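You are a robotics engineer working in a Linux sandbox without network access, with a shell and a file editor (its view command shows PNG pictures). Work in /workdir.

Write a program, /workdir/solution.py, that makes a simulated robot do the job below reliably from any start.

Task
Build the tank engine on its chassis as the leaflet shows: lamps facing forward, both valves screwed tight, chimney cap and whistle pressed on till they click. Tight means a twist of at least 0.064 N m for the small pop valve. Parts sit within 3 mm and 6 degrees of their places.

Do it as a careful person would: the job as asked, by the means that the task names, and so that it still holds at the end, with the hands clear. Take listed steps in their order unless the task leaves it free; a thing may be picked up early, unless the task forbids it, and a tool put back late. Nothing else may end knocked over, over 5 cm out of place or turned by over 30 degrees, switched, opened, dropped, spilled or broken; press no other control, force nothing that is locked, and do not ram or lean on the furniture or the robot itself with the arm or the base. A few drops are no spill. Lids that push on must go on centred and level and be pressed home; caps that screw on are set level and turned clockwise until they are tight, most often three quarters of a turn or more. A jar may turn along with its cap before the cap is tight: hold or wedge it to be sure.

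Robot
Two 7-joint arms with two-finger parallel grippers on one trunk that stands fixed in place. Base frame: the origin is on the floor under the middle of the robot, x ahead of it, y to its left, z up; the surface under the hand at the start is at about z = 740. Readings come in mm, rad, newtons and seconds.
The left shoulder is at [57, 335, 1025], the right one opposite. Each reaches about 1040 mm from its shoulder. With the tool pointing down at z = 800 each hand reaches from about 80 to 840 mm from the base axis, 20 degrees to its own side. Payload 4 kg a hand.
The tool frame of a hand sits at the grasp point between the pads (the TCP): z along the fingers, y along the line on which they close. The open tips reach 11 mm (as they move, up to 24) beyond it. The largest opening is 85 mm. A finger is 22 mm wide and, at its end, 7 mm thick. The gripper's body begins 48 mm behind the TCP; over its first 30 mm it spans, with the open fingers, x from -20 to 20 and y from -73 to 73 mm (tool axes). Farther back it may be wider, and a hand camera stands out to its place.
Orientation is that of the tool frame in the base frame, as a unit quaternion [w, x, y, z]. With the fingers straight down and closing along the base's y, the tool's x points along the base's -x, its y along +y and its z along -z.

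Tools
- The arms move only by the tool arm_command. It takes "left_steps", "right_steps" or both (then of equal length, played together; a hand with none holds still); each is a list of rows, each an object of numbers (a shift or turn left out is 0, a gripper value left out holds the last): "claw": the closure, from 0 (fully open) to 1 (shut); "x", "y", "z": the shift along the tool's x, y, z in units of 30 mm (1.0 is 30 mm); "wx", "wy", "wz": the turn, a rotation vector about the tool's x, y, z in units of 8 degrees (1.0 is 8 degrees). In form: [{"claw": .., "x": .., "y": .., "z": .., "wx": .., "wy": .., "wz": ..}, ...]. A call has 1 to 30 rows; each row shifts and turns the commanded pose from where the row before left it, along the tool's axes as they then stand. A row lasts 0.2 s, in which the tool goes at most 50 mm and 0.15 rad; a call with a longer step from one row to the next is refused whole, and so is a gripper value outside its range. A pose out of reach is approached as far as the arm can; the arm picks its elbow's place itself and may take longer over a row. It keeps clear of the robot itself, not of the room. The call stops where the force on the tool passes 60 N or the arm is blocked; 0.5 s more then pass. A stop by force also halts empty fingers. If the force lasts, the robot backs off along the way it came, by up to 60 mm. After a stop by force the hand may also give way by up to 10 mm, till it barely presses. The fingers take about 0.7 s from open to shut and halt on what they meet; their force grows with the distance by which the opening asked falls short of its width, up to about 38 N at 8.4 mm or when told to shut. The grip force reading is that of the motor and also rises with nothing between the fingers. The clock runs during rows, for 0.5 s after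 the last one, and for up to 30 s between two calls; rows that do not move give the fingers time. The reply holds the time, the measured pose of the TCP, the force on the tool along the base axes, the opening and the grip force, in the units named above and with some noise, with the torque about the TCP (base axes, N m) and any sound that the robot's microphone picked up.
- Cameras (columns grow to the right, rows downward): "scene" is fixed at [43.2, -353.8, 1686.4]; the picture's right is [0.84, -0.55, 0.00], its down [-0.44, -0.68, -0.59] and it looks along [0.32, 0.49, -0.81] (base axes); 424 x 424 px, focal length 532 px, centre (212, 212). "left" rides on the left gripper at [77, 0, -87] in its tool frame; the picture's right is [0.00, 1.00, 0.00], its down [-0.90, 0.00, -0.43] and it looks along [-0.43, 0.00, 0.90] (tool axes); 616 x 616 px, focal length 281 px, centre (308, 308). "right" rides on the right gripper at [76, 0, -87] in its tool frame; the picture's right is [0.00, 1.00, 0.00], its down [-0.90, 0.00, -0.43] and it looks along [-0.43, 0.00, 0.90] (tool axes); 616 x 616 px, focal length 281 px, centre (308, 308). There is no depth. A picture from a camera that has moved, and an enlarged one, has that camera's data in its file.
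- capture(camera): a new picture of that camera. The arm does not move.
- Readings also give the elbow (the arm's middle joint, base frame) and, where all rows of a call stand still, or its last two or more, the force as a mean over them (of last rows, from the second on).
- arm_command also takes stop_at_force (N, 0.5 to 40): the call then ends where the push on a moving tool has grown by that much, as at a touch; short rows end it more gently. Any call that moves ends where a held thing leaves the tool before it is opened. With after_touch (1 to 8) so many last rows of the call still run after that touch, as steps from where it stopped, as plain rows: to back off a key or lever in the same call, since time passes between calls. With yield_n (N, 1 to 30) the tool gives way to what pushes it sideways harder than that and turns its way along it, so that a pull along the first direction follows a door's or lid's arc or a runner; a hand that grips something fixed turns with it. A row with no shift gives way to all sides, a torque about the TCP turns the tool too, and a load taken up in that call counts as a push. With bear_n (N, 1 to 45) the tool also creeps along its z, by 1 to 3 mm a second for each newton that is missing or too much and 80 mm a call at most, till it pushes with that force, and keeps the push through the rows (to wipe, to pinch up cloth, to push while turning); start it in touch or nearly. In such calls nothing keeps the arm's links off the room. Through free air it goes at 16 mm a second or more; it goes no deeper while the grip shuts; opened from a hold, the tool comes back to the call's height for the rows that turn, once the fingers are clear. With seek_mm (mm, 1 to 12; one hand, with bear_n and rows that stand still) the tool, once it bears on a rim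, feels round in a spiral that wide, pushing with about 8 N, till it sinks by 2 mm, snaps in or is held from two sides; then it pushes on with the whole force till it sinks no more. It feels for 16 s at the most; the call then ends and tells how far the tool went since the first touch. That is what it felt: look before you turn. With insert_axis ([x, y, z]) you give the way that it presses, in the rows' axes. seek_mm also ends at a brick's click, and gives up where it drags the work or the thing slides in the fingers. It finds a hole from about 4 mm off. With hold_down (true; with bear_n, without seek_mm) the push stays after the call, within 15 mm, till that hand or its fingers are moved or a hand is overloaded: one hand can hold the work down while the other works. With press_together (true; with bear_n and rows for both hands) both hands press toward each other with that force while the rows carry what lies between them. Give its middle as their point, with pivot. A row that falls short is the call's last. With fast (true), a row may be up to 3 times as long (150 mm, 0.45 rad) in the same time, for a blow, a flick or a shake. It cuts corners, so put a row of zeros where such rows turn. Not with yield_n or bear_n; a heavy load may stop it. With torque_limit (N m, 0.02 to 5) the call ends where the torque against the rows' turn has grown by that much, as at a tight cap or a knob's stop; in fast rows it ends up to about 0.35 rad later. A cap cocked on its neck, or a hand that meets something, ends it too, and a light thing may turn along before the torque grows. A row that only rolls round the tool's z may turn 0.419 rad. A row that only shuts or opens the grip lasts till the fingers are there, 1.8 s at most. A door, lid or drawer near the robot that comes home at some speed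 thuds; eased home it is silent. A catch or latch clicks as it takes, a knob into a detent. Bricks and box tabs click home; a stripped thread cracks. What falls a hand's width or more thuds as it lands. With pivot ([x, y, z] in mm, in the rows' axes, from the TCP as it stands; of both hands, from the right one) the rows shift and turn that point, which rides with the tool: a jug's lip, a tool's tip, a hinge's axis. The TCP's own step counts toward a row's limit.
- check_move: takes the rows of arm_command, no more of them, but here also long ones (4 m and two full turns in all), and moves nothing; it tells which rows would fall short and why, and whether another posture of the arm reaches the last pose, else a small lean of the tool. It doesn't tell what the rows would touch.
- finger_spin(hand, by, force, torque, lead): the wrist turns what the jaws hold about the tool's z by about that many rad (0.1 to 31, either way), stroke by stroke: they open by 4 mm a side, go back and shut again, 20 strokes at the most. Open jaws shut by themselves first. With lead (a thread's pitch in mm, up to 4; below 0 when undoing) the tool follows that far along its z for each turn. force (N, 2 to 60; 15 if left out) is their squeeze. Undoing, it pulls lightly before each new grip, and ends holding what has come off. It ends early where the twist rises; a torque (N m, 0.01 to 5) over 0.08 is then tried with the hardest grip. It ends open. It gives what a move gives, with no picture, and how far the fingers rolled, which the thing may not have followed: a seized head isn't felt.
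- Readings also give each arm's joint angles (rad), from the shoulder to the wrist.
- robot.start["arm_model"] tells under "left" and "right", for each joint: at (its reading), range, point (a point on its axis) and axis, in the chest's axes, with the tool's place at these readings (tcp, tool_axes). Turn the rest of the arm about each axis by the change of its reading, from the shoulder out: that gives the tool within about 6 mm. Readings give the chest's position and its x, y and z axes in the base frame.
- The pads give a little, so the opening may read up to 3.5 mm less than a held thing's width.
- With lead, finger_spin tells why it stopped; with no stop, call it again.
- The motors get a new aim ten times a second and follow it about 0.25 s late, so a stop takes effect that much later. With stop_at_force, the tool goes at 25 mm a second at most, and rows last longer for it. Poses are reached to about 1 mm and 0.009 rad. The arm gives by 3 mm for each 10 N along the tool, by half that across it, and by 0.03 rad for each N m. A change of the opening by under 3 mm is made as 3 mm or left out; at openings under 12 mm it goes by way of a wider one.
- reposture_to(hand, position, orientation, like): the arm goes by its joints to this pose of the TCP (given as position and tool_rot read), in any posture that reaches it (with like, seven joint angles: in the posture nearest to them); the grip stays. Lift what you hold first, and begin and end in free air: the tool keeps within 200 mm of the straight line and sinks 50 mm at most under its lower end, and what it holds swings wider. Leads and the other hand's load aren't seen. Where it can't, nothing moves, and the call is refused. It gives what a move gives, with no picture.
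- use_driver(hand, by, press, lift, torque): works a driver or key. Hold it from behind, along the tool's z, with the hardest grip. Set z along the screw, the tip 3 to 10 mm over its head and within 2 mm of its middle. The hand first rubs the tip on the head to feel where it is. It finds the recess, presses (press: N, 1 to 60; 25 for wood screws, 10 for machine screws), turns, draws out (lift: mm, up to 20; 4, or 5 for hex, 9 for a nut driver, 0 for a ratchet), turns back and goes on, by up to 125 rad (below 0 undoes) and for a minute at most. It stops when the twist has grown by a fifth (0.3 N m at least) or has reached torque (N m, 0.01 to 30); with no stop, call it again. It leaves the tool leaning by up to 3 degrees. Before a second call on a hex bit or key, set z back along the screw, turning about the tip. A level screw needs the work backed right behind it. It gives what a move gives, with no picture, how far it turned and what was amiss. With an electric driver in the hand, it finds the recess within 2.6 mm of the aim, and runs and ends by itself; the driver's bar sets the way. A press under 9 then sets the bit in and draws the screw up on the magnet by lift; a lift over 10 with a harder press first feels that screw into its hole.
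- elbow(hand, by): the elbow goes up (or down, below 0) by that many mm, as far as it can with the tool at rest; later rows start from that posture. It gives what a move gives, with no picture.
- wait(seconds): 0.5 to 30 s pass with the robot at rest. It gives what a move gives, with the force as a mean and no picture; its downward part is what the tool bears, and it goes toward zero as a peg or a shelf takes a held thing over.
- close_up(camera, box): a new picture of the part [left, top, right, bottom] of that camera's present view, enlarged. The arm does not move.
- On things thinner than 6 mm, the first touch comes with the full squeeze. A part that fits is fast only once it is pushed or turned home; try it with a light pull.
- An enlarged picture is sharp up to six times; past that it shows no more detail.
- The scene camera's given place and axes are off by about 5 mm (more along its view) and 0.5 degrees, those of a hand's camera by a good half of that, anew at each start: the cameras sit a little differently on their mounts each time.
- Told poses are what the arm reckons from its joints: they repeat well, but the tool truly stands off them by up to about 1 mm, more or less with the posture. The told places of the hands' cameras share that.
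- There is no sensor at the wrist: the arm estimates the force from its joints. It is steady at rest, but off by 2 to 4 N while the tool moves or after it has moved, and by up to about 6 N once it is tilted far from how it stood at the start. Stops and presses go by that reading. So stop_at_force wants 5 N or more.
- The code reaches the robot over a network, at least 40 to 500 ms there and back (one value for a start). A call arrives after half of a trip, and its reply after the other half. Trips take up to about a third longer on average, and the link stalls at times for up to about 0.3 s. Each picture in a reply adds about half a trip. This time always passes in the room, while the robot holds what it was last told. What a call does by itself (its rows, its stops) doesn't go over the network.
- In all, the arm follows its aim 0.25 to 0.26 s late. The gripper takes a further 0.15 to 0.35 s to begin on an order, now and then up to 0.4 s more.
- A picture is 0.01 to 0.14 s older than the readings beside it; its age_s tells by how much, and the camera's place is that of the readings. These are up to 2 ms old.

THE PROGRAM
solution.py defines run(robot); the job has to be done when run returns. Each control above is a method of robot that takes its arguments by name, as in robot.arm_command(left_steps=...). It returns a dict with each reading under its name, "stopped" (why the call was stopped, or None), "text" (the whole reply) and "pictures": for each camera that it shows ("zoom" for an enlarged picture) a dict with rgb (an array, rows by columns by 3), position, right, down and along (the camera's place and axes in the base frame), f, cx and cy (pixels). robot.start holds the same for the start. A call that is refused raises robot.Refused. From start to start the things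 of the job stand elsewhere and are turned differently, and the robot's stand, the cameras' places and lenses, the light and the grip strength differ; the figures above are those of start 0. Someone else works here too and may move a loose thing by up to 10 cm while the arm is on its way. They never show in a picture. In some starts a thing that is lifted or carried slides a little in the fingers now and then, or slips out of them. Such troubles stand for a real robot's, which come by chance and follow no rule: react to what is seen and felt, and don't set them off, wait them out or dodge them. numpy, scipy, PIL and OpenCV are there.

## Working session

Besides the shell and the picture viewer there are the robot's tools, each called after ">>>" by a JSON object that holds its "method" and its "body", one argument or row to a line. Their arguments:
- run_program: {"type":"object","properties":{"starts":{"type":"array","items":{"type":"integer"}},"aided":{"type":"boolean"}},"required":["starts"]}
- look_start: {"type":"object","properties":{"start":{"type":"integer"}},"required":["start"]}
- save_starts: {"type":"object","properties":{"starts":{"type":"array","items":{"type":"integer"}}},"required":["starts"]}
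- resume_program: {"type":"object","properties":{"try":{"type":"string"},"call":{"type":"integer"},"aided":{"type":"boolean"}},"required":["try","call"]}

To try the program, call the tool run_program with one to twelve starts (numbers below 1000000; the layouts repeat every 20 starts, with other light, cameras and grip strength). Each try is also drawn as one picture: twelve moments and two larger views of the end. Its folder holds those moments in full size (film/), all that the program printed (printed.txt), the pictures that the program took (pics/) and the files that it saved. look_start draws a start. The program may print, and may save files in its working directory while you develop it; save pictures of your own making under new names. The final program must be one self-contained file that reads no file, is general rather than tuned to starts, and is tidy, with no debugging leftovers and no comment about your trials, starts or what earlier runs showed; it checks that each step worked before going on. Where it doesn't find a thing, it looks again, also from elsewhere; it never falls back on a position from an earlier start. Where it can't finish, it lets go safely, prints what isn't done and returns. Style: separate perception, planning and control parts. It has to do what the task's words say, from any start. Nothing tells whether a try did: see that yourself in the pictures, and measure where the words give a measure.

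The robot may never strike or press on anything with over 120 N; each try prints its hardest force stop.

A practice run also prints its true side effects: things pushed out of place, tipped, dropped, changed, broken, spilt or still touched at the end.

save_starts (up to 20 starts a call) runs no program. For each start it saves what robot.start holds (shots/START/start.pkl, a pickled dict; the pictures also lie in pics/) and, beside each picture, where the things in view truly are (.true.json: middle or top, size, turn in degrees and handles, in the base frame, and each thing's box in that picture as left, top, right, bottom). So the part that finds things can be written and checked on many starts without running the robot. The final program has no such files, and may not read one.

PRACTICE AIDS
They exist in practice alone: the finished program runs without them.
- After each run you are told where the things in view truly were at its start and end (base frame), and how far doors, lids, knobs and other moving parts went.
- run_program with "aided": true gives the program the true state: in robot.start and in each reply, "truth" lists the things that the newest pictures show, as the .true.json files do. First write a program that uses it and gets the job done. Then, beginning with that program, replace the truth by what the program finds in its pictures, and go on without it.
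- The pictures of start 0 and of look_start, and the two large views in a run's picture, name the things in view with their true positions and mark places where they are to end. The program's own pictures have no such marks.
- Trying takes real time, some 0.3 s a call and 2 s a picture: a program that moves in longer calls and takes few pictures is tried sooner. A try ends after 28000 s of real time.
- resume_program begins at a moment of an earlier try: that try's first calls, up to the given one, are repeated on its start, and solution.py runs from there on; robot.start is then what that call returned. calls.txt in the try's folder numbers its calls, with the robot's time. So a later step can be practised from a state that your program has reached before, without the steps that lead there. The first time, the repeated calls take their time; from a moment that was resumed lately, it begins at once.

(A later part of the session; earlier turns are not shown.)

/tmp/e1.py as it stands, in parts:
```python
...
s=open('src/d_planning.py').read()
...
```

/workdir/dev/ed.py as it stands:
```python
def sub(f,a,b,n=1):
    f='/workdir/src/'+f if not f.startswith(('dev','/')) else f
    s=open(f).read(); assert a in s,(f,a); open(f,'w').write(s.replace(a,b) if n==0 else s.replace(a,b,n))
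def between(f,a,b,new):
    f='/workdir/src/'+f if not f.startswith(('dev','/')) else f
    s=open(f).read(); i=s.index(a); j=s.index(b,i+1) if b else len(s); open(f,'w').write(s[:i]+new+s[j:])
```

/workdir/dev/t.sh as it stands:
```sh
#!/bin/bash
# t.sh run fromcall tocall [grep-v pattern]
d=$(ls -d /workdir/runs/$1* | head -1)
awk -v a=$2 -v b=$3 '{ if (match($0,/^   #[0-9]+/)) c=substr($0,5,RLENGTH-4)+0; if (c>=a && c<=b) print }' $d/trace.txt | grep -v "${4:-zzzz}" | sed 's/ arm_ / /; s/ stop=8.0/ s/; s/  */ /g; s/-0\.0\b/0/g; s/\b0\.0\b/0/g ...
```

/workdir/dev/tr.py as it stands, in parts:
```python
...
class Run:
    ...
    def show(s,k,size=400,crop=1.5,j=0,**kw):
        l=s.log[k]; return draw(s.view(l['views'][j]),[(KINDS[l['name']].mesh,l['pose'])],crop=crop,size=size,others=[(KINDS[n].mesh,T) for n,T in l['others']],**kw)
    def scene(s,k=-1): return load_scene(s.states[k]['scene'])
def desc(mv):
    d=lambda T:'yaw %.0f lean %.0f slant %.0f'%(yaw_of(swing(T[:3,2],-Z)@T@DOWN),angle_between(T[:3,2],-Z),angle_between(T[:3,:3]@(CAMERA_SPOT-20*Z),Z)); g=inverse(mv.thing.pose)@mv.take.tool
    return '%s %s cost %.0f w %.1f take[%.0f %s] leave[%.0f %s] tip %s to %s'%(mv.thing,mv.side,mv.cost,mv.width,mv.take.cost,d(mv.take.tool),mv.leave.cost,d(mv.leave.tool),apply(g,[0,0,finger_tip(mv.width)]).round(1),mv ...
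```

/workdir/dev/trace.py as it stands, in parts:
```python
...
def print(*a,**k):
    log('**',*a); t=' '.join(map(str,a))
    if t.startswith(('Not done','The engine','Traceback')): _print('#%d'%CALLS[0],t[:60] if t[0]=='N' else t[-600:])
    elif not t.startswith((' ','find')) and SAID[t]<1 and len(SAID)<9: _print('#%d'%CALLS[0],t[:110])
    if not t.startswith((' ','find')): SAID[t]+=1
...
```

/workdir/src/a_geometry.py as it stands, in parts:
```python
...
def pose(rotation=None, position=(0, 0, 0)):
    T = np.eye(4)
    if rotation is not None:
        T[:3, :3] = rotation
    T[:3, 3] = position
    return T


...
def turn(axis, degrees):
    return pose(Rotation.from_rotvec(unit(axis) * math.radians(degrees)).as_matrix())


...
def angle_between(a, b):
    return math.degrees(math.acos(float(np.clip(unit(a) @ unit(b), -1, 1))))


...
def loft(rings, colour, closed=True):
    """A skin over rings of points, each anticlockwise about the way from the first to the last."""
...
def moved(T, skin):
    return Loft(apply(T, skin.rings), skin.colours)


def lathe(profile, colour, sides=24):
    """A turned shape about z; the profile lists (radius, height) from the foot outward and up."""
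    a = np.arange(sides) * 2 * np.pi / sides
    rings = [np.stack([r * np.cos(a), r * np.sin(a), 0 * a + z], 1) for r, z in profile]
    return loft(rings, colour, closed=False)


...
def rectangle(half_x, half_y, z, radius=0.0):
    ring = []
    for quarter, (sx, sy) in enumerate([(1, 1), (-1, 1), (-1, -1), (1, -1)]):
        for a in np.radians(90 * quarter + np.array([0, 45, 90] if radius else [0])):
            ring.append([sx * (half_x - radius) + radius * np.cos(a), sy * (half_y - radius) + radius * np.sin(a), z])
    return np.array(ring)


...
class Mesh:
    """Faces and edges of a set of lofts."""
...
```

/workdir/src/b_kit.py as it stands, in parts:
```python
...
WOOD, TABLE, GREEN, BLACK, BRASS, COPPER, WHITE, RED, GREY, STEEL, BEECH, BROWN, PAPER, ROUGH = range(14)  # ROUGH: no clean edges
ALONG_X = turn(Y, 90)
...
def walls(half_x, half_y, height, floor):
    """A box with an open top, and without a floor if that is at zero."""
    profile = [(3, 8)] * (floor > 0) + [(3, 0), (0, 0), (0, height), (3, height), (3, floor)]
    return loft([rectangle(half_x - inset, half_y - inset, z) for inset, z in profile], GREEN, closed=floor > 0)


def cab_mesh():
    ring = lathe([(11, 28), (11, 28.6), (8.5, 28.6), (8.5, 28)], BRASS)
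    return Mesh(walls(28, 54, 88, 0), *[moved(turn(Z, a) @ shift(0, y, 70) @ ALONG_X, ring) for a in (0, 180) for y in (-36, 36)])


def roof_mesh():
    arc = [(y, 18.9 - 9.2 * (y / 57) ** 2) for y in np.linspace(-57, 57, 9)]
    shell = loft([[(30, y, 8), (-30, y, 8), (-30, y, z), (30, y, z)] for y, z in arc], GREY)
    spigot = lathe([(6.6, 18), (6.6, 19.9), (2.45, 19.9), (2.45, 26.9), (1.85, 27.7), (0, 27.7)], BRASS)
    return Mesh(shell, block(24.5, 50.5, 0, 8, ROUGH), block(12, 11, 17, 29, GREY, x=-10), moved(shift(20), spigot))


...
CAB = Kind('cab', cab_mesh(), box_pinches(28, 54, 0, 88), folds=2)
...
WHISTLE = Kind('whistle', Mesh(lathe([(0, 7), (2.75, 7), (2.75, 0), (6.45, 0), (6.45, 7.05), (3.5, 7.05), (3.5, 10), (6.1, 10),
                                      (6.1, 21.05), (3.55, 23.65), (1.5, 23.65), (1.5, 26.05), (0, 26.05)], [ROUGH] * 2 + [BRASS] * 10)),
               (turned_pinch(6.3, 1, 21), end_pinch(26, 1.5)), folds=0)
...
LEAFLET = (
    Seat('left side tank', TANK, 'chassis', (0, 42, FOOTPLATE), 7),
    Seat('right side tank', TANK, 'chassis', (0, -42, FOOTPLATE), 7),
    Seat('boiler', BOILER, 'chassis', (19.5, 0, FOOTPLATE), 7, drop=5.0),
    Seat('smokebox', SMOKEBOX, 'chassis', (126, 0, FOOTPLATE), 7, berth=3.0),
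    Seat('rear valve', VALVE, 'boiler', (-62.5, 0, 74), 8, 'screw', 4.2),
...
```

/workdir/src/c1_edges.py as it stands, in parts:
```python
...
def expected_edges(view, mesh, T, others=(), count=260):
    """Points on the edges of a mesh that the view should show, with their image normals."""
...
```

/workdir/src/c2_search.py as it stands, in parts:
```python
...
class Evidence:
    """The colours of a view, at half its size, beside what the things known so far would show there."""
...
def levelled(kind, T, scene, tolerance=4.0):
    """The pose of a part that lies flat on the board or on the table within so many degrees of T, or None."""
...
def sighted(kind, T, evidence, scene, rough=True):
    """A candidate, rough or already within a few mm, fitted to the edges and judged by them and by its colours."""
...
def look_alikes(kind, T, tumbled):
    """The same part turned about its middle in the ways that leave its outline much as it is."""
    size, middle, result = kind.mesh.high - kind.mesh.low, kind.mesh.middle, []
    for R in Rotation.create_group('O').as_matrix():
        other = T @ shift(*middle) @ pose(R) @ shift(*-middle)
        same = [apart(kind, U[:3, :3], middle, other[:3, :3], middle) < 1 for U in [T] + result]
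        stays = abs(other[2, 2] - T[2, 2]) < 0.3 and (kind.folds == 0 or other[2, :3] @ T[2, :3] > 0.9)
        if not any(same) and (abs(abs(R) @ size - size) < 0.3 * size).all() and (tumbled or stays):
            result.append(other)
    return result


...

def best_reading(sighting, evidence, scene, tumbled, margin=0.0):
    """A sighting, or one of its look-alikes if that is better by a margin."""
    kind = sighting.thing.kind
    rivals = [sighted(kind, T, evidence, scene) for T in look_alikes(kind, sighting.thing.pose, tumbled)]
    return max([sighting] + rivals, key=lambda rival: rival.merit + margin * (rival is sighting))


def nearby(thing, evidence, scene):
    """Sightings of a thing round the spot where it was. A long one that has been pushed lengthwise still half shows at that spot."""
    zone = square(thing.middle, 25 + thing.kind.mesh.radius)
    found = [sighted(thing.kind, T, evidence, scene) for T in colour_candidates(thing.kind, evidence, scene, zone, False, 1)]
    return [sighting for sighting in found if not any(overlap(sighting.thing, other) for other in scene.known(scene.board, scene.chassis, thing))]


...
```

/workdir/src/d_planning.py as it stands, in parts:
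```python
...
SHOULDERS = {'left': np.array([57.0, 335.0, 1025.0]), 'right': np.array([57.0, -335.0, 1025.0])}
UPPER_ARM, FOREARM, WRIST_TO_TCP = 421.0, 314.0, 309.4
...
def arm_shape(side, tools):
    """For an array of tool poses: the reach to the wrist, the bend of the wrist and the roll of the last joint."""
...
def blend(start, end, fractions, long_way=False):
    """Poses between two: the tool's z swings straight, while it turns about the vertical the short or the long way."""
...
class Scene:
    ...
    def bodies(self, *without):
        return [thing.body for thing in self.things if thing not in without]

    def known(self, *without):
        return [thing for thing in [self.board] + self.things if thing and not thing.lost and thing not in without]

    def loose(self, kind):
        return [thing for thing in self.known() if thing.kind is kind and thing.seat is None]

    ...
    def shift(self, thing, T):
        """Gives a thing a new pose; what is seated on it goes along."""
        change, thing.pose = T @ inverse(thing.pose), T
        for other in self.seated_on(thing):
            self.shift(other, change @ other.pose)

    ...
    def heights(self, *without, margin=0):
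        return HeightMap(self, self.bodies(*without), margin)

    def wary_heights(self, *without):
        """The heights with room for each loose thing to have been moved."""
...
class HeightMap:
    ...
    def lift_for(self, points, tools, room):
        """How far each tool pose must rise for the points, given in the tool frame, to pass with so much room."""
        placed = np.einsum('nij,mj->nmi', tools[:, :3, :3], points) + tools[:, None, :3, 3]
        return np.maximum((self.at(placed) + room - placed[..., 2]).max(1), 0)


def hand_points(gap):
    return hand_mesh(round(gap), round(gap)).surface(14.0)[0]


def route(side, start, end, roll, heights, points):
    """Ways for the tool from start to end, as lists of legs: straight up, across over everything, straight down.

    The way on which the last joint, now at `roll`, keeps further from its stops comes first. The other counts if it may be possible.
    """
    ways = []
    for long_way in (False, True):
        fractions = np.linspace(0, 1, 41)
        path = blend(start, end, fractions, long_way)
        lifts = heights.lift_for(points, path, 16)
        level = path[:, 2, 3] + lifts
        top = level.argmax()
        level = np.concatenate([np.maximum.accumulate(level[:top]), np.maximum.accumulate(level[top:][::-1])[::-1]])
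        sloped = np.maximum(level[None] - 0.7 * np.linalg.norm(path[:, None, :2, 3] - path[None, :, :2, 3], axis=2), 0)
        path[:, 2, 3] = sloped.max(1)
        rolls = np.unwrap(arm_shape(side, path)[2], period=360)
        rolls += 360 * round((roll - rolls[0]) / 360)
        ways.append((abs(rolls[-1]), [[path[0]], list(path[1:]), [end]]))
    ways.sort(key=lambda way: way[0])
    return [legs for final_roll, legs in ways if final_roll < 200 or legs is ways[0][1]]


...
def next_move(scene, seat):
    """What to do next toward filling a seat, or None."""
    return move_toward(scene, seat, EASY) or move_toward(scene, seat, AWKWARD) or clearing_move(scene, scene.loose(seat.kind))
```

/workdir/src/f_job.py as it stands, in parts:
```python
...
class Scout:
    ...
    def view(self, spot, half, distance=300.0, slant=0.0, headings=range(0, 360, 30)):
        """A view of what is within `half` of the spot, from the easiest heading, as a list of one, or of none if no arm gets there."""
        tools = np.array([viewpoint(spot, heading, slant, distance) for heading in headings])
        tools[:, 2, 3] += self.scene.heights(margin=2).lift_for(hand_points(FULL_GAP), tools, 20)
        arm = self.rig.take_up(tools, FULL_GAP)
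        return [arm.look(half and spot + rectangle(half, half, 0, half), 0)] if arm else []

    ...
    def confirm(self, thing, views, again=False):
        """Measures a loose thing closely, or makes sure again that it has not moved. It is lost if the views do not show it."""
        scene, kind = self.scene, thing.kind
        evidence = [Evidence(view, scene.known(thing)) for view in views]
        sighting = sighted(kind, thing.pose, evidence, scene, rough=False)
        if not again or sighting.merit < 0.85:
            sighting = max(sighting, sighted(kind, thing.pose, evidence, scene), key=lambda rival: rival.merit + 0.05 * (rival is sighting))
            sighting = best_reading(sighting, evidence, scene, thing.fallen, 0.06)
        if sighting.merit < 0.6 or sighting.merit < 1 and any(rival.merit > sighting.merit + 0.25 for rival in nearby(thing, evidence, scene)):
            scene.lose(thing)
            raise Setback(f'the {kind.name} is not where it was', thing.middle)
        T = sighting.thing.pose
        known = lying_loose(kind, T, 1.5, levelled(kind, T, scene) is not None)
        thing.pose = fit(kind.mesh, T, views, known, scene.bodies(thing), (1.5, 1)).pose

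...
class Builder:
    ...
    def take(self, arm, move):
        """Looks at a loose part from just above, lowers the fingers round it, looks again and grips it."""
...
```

View /workdir/view/a.png

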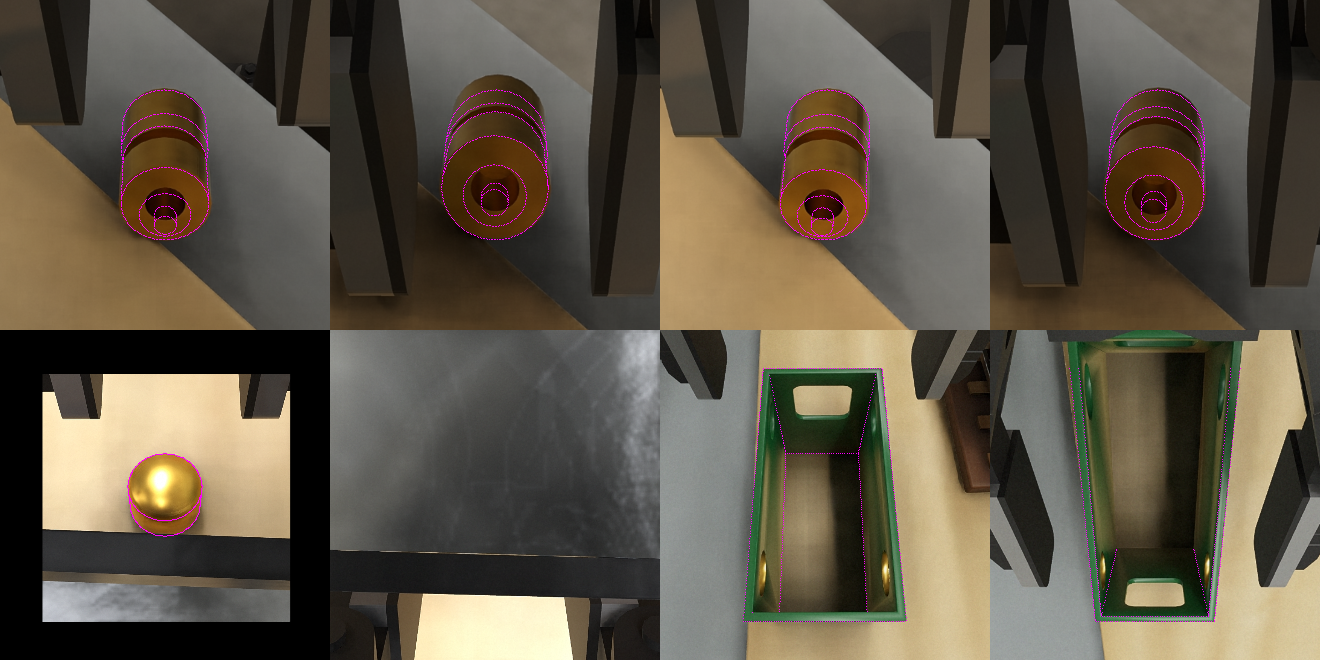

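```bash
cd /workdir; sed -n 84,104p src/a_geometry.py; cat > /tmp/e6.py <<'E'
exec(open('/workdir/dev/ed.py').read())
between('b_kit.py','def cab_mesh():','def roof_mesh','''def cab_mesh():
    ring = lathe([(11, 28), (11, 28.6), (8.5, 28.6), (8.5, 28)], BRASS)
    pane = rectangle(14.7, 16.5, 0, 4)
    window = loft([pane * 0 + 50.9 * Z, pane + 50.9 * Z, pane + 54.1 * Z, pane * 0 + 54.1 * Z], [ROUGH, GREEN, ROUGH], closed=False)
    return Mesh(walls(28, 54, 88, 0), *[moved(turn(Z, a) @ shift(0, y, 70) @ ALONG_X, ring) for a in (0, 180) for y in (-36, 36)],
                *[moved(shift(z=62.5) @ turn(X, a), window) for a in (90, -90)])


''')
between('c2_search.py','def best_reading(','def nearby','''def best_reading(sighting, evidence, scene, tumbled, margin=0.0):
    """A sighting, or one of its look-alikes if that is better by a margin. A part that seems to lean may in truth lie flat."""
    kind, T = sighting.thing.kind, sighting.thing.pose
    starts, flat = look_alikes(kind, T, tumbled), levelled(kind, T, scene, 40)
    if flat is not None and levelled(kind, T, scene) is None:
        starts += [flat] + look_alikes(kind, flat, tumbled)
    rivals = [sighted(kind, start, evidence, scene) for start in starts]
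    return max([sighting] + rivals, key=lambda rival: rival.merit + margin * (rival is sighting))


''')
sub('f_job.py','''        scene, kind = self.scene, thing.kind
        evidence = [Evidence(view, scene.known(thing)) for view in views]
''','''        scene, kind = self.scene, thing.kind
        if sum(len(expected_edges(view, *thing.body, scene.bodies(thing)).points) for view in views) < 60:
            return
        evidence = [Evidence(view, scene.known(thing)) for view in views]
''')
sub('f_job.py','It is lost if the views do not show it."""','It is lost if the views should show it and do not."""')
between('d_planning.py','        fractions = np.linspace(0, 1, 41)\n        path = blend','        rolls = np.unwrap','''        path = blend(start, end, np.linspace(0, 1, 41), long_way)
        path[:, 2, 3] = levels_over(path, heights, points)
        wrists = path[:, :3, 3] - WRIST_TO_TCP * path[:, :3, 2] - SHOULDERS[side]
        cramped = np.sqrt(np.maximum(320 ** 2 - wrists[:, 2] ** 2, 150 ** 2)) - np.linalg.norm(wrists[:, :2], axis=1)
        if cramped[8:-8].max() > 0:
            path[:, 0, 3] += min(cramped[8:-8].max(), 200) * np.sin(np.linspace(0, np.pi, 41)) ** 0.7
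            path[:, 2, 3] = levels_over(path, heights, points)
''')
sub('d_planning.py','def route(side','''def levels_over(path, heights, points):
    """Heights for the poses of a way that clear everything in one arch without steep slopes."""
    level = path[:, 2, 3] + heights.lift_for(points, path, 16)
    top = level.argmax()
    level = np.concatenate([np.maximum.accumulate(level[:top]), np.maximum.accumulate(level[top:][::-1])[::-1]])
    return (level[None] - 0.7 * np.linalg.norm(path[:, None, :2, 3] - path[None, :, :2, 3], axis=2)).max(1)


def route(side''')
sub('d_planning.py','''straight up, across over everything, straight down.

''','''straight up, across over everything, straight down.

    They bow out forward where the wrist would come too near the shoulder.
''')
E
python /tmp/e6.py; cat > /tmp/t10.py <<'E'
exec(open('/workdir/dev/tr.py').read())
np.seterr(all='raise')
def st_before(r,pic): return max(k for k,s in enumerate(r.states) if s['pics']<=pic)
for n,pic,kind,T in [('027_start36',103,WHISTLE,None),('027_start34',110,CAB,None),('027_start34',112,CAB,None)]:
    np.seterr(all='ignore')
    r=Run(n); s=r.scene(st_before(r,pic)); th=s.loose(kind)[0]; ev=[Evidence(r.view(pic),s.known(th))]
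    a=sighted(kind,th.pose,ev,s); b=best_reading(a,ev,s,th.fallen,0.06)
    print(n,[round(x,2) for x in a[1:]],[round(x,2) for x in b[1:]],b.thing.pose[:3,3],angle_between(b.thing.pose[:3,2],Z))
    print('   ',[(round(sighted(kind,T,ev,s).merit,2),round(T[2,2],1)) for T in look_alikes(kind,a.thing.pose,True)])
r=Run('027_start34'); k=[k for k,l in enumerate(r.log) if l['name']=='cab' and l['by']=='confirm']
cv2.imwrite('/workdir/view/a.png',np.hstack([r.show(j,400,1.3) for j in (k[0],k[3],k[4])])[...,::-1])
# the route that was refused
r=Run('027_start35'); st=r.states[13]; s=r.scene(13); mv=next_move(s,LEAFLET[10]); print(desc(mv))
for up,ac,dn in route('left',st['arms']['left'][0],mv.take.tool,60,s.wary_heights(),hand_points(30)):
    P=np.array(up+ac); print(P[::5,:3,3].round(), arm_shape('left',P)[0][::4].round())
E
python /tmp/t10.py
```

```text
def difference(T, T0):
    """The step for which nudged(T0, step) is T."""
    return np.concatenate([T[:3, 3] - T0[:3, 3], rotation_vector(T[:3, :3] @ T0[:3, :3].T)])


Loft = namedtuple('Loft', 'rings colours')


def loft(rings, colour, closed=True):
    """A skin over rings of points, each anticlockwise about the way from the first to the last."""
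    rings = [np.asarray(ring, float) for ring in rings]
    colours = list(colour) if isinstance(colour, (list, tuple)) else [colour] * (len(rings) - 1)
    if closed:
        rings = [rings[0] * 0 + rings[0].mean(0)] + rings + [rings[-1] * 0 + rings[-1].mean(0)]
        colours = colours[:1] + colours + colours[-1:]
    return Loft(np.array(rings), colours)


def moved(T, skin):
    return Loft(apply(T, skin.rings), skin.colours)

027_start36 [0.49, 0.7, 0.84] [0.49, 0.7, 0.84] [321.35  99.82 747.95] 62.92219212694385
    [(1.23, np.float64(-0.5))]
027_start34 [0.89, 0.22, 1.0] [0.89, 0.22, 1.0] [671.21 404.16 748.53] 0.05043254888595867
    [(0.93, np.float64(-1.0)), (0.47, np.float64(-0.0)), (0.38, np.float64(0.0))]
027_start34 [0.88, 0.3, 1.03] [0.88, 0.3, 1.03] [671.31 403.84 748.65] 0.1449180507762273
    [(0.97, np.float64(-1.0)), (0.5, np.float64(0.0)), (0.29, np.float64(-0.0))]
chimney cap[274.  -9. 751.] left cost 11 w 25.0 take[9 yaw 19 lean 28 slant 63] leave[0 yaw 120 lean 0 slant 36] tip [-0.  0.  5.] to [414.  74. 934.]
[[ 353.  654. 1079.]
 [ 395.  571. 1040.]
 [ 413.  488. 1002.]
 [ 419.  406.  963.]
 [ 413.  323.  962.]
 [ 396.  240.  962.]
 [ 368.  157.  956.]
 [ 328.   74.  900.]
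 [ 263.   -9.  827.]] [567. 524. 476. 429. 389. 368. 353. 347. 341. 337. 356.]
```

View /workdir/view/a.png

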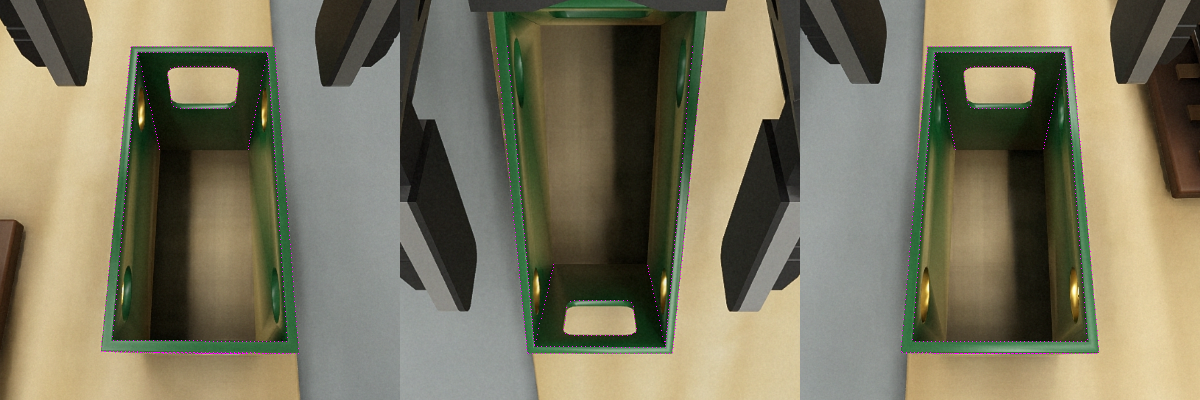

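```bash
cd /workdir; cat > /tmp/e7.py <<'E'
exec(open('/workdir/dev/ed.py').read())
between('c2_search.py','def best_reading(','def nearby','''def best_reading(sighting, evidence, scene, tumbled, margin=0.0):
    """A sighting, or one of its look-alikes if that is better by a margin."""
    kind = sighting.thing.kind
    rivals = [sighted(kind, T, evidence, scene) for T in look_alikes(kind, sighting.thing.pose, tumbled)]
    return max([sighting] + rivals, key=lambda rival: rival.merit + margin * (rival is sighting))


''')
sub('c2_search.py','''        stays = abs(other[2, 2] - T[2, 2]) < 0.3 and (kind.folds == 0 or other[2, :3] @ T[2, :3] > 0.9)
''','''        stays = other[2, :3] @ T[2, :3] > 0.9 if kind.folds else max(abs(T[2, 2]), abs(other[2, 2])) < 0.75
''')
E
python /tmp/e7.py; python /tmp/t10.py | head -3; dev/t.sh 027_start30 185 215 'check_move\|  fine\|fitted\|measure\|astray\|seen_place\|^   #[0-9]* arm_ . n[0-9] '; dev/t.sh 027_start30 522 545 'check_move\|  fine\|fitted\|measure\|astray\|seen_place\|^   #[0-9]* arm_ . n[0-9] '; dev/t.sh 027_start30 718 730 'check_move\|  fine\|fitted\|measure\|astray\|seen_place\|^   #[0-9]* arm_ . n[0-9] '; grep -h "left the tool" runs/02[5-7]*/trace.txt | cut -c1-70,100-200
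```

```text
027_start36 [0.49, 0.7, 0.84] [0.86, 0.74, 1.23] [334.76 112.63 757.48] 115.24443142421563
    [(1.23, np.float64(-0.5))]
027_start34 [0.89, 0.22, 1.0] [0.89, 0.22, 1.0] [671.21 404.16 748.53] 0.05043254888595867
 #188 r n18 t308 [383.1 134.3 962.6] F [-1 -2 0] q[0.2 1.4 -1.1 0.9 -0.2 1.6 1.8] g 16.0 37.5 
** rear valve: the valve slipped out of the fingers
 #193 r n20 t316 [334.9 -553.6 1076.7] F [-0 0 0] q[-1.2 0.1 -0.6 1.6 0.1 1.4 1.9] g 5.1 0 
 #195 l n10 t320 [383.7 302.1 964.7] F [-1 -0 -0] q[0 0.2 0.4 2.0 -0.5 1.2 2.2] g 85.0 0 
 #198 l n17 t326 [215.7 77.8 964.8] F [-1 2 2] q[1.2 0.1 -0.3 2.1 0.5 1.1 -2.1] g 85.0 0 
 fit[43] doubt filler lid [44] at [370.3 306.9 749.6] d [0 0 0] [0 0 0] sup 0.00 n0 
 fit[44] doubt filler lid [44] at [323.2 309.9 749.4] d [0 0 0] [0 0 0] sup 0.00 n0 
 read valve [272.3 204.7 756.4] yaw -56 tilt 90 s0.50 g0.82 m0.91 
find[2] views [42, 44] of 1 NOT [] leads [] 4s
== [5] rear valve call 202
 plan valve left cost 85 w 16.2 take[22 p4.0 yaw 80 lean 30] leave[33 p4.0 yaw 60 lean 60] tip [-1.3 0 11.7] to [365 142 917] 5.3s
 #206 l n23 t348 [278.2 -94.4 889.3] F [-2 3 2] q[0.9 1.0 -0.7 1.1 0.7 1.8 0.1] g 24.2 0 
 #207 l n13 s t351 [278.4 -93.3 825.9] F [0 2 0] q g 24.2 0.1 
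 read valve [283.6 -70.1 756.1] yaw -100 tilt 90 s0.92 g0.85 m1.35 
 fit[45] confirm valve [45] at [283.6 -70.2 756.1] d [0 0 0] [0 0 0] sup 0.91 n637 
 fit[46] confirm valve [46] at [283.6 -70.6 756.0] d [0 0 0] [-0.1 0 0] sup 0.89 n295 
 #525 l n16 t1126 [373.0 -162.5 880.8] F [-0 1 -0] q[0.8 0.8 -0.4 1.2 0.3 1.2 0.3] g 18.3 0.1 row 7: the held thing left the tool 
** dome cover: the dome cover slipped out of the fingers
 #528 l n12 t1130 [211.1 -148.0 965.6] F [-1 1 2] q[1.5 0.5 0.1 1.6 0.4 1.0 -1.6] g 85.0 0.1 
 #531 l n20 t1136 [351.8 654.8 1080.4] F [-1 1 0] q[1.5 -0.5 1.9 1.4 0.5 1.6 -2.0] g 85.0 0 
 #533 r n15 t1141 [442.1 -308.7 965.1] F [1 -0 0] q[0 0.4 0.3 1.7 -0.4 1.3 2.4] g 84.6 0.1 
 #537 repo l n0 like=[0.9 -0.3 1.4 1.4 0.4 1.5 -2.0] t1148 [313.4 644.4 1192.6] F [-0 1 1] q[0.9 -0.3 1.4 1.4 0.3 1.5 -1.9] g 85.0 0 
 #538 repo l n0 like=[0.3 -0.1 0.9 1.4 0.3 1.5 -2.0] t1151 [319.5 616.1 1225.0] F [-1 1 1] q[0.3 -0.1 0.9 1.4 0.3 1.5 -2.0] g 85.0 0.1 
 #539 repo l n0 like=[-0.3 0.1 0.5 1.4 0.1 1.5 -2.0] t1153 [348.5 622.8 1171.7] F [-1 0 1] q[-0.2 0.1 0.5 1.4 0.1 1.5 -2.0] g 85.0 0.1 
 #540 repo l n0 like=[-0.8 0.3 0 1.4 0 1.4 -2.0] t1156 [352.8 655.2 1079.7] F [-0 0 1] q[-0.8 0.3 0 1.4 0 1.4 -2.0] g 85.0 0.1 
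 #542 l n28 t1162 [259.2 -48.5 966.3] F [-1 2 -1] q[0.4 0.3 -0.9 2.0 0.7 0.7 -1.0] g 85.0 0.1 
 read dome cover [366.2 -161.5 763.3] yaw 2 tilt 90 s0.49 g0.92 m0.95 
find[6] views [101, 103] of 1 NOT [] leads [] 4s
== [18] dome cover call 543
 plan dome cover right cost 29 w 29.0 take[3 p4.0 yaw -178 lean 15] leave[22 p4.0 yaw -30 lean 75] tip [7.2 0 15.8] to [365 54 912] 0.2s
 #545 l n21 t1174 [351.6 655.3 1079.8] F [0 0 0] q[-0.7 0.3 0.2 1.4 -0.1 1.5 -0.9] g 85.0 0.1 
 #720 l n17 t1437 [354.7 655.2 1078.7] F [-2 -0 1] q[-0.9 0.3 -0.1 1.4 0 1.5 0.3] g 30.0 0.1 
 #721 check ['row 5, 6, 7, 8, 9, 10, 11, 12 (row 5: joint 4 at its end (1 is at the shoulder); short by 13.0 mm and 0.14 rad; no clear posture reaches the last pose from here; it does with t
** whistle: the right arm cannot take the planned grip
== [27] whistle call 721
 plan whistle left cost 77 w 12.6 take[27 p4.0 yaw -7 lean 45] leave[14 p4.0 yaw 90 lean 45] tip [-2.8 -0.7 13.9] to [365 172 935] 1.9s
 #722 check ['row 6, 7, 8, 9, 10, 11, 12 (row 6: joint 4 at its end (1 is at the shoulder); short by 32.0 mm and 0.157 rad; another posture of the arm reaches the last pose)']
** whistle: the left arm cannot take the planned grip
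== [28] whistle call 722
 plan whistle right cost 84 w 12.6 take[20 p4.0 yaw -8 lean 2] leave[43 p4.0 yaw -30 lean 90] tip [4.3 1.2 23.9] to [365 172 935] 2.2s
 #726 r n22 t1448 [208.6 -108.0 809.4] F [2 -0 2] q[1.1 0.4 0.2 2.4 -0.1 0.4 2.2] g 20.7 0.1 
 read whistle [232.1 -114.4 745.6] yaw 159 tilt 90 s0.83 g0.86 m1.26 
 fit[221] confirm whistle [134] at [232.1 -114.4 745.7] d [-0.1 0 0.1] [0 0 -0.1] sup 0.77 n331 
   #115 arm_ l n16  t210 [373.3 464.3 911.5] F [0 0 1] q[-0.9 0.3 -0.7row 8: the held thing left the tool {'heard': 'thud'}
   #454 arm_ l n18  t1029 [570.0 523.4 900.2] F [-1 2 2] q[-0.2 0.7 0..0 row 5: the held thing left the tool 
   #478 arm_ l n18  t1072 [566.6 523.9 899.4] F [0 1 -1] q[-0.2 0.7 0..0 row 5: the held thing left the tool 
   #191 arm_ r n5 stop=8.0 t310 [382.9 132.7 953.5] F [-0 -2 1] q g 5.eft the tool {'heard': 'thud'}
   #525 arm_ l n16  t1126 [373.0 -162.5 880.8] F [-0 1 -0] q[0.8 0.8 -.1 row 7: the held thing left the tool 
   #366 arm_ l n23  t894 [410.6 138.6 908.1] F [-3 -1 0] q[0.2 0.4 -0. row 6: the held thing left the tool 
   #505 arm_ l n18  t1162 [668.8 524.7 909.6] F [-2 -0 -3] q[-0.2 0.9  0.2 row 6: the held thing left the tool 
   #571 arm_ l n20  t1272 [662.5 393.5 948.9] F [-1 0 -1] q[-0.3 0.8 -.0 row 7: the held thing left the tool 
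   #560 arm_ r n1  t1046 [337.1 116.0 778.3] F [-2 1 1] q g 0.3 0.0 rotool 
```

```bash
cd /workdir && wc -l src/*.py && ls runs | tail -20
```

```text
   203 src/a_geometry.py
   214 src/b_kit.py
   177 src/c1_edges.py
   371 src/c2_search.py
   542 src/d_planning.py
   353 src/e_control.py
   458 src/f_job.py
  2318 total
025_start0
025_start2
025_start3
025_start5
026_start10
026_start11
026_start12
026_start13
026_start6
026_start7
026_start8
026_start9
027_start20
027_start30
027_start34
027_start35
027_start36
027_start37
027_start38
027_start39
```

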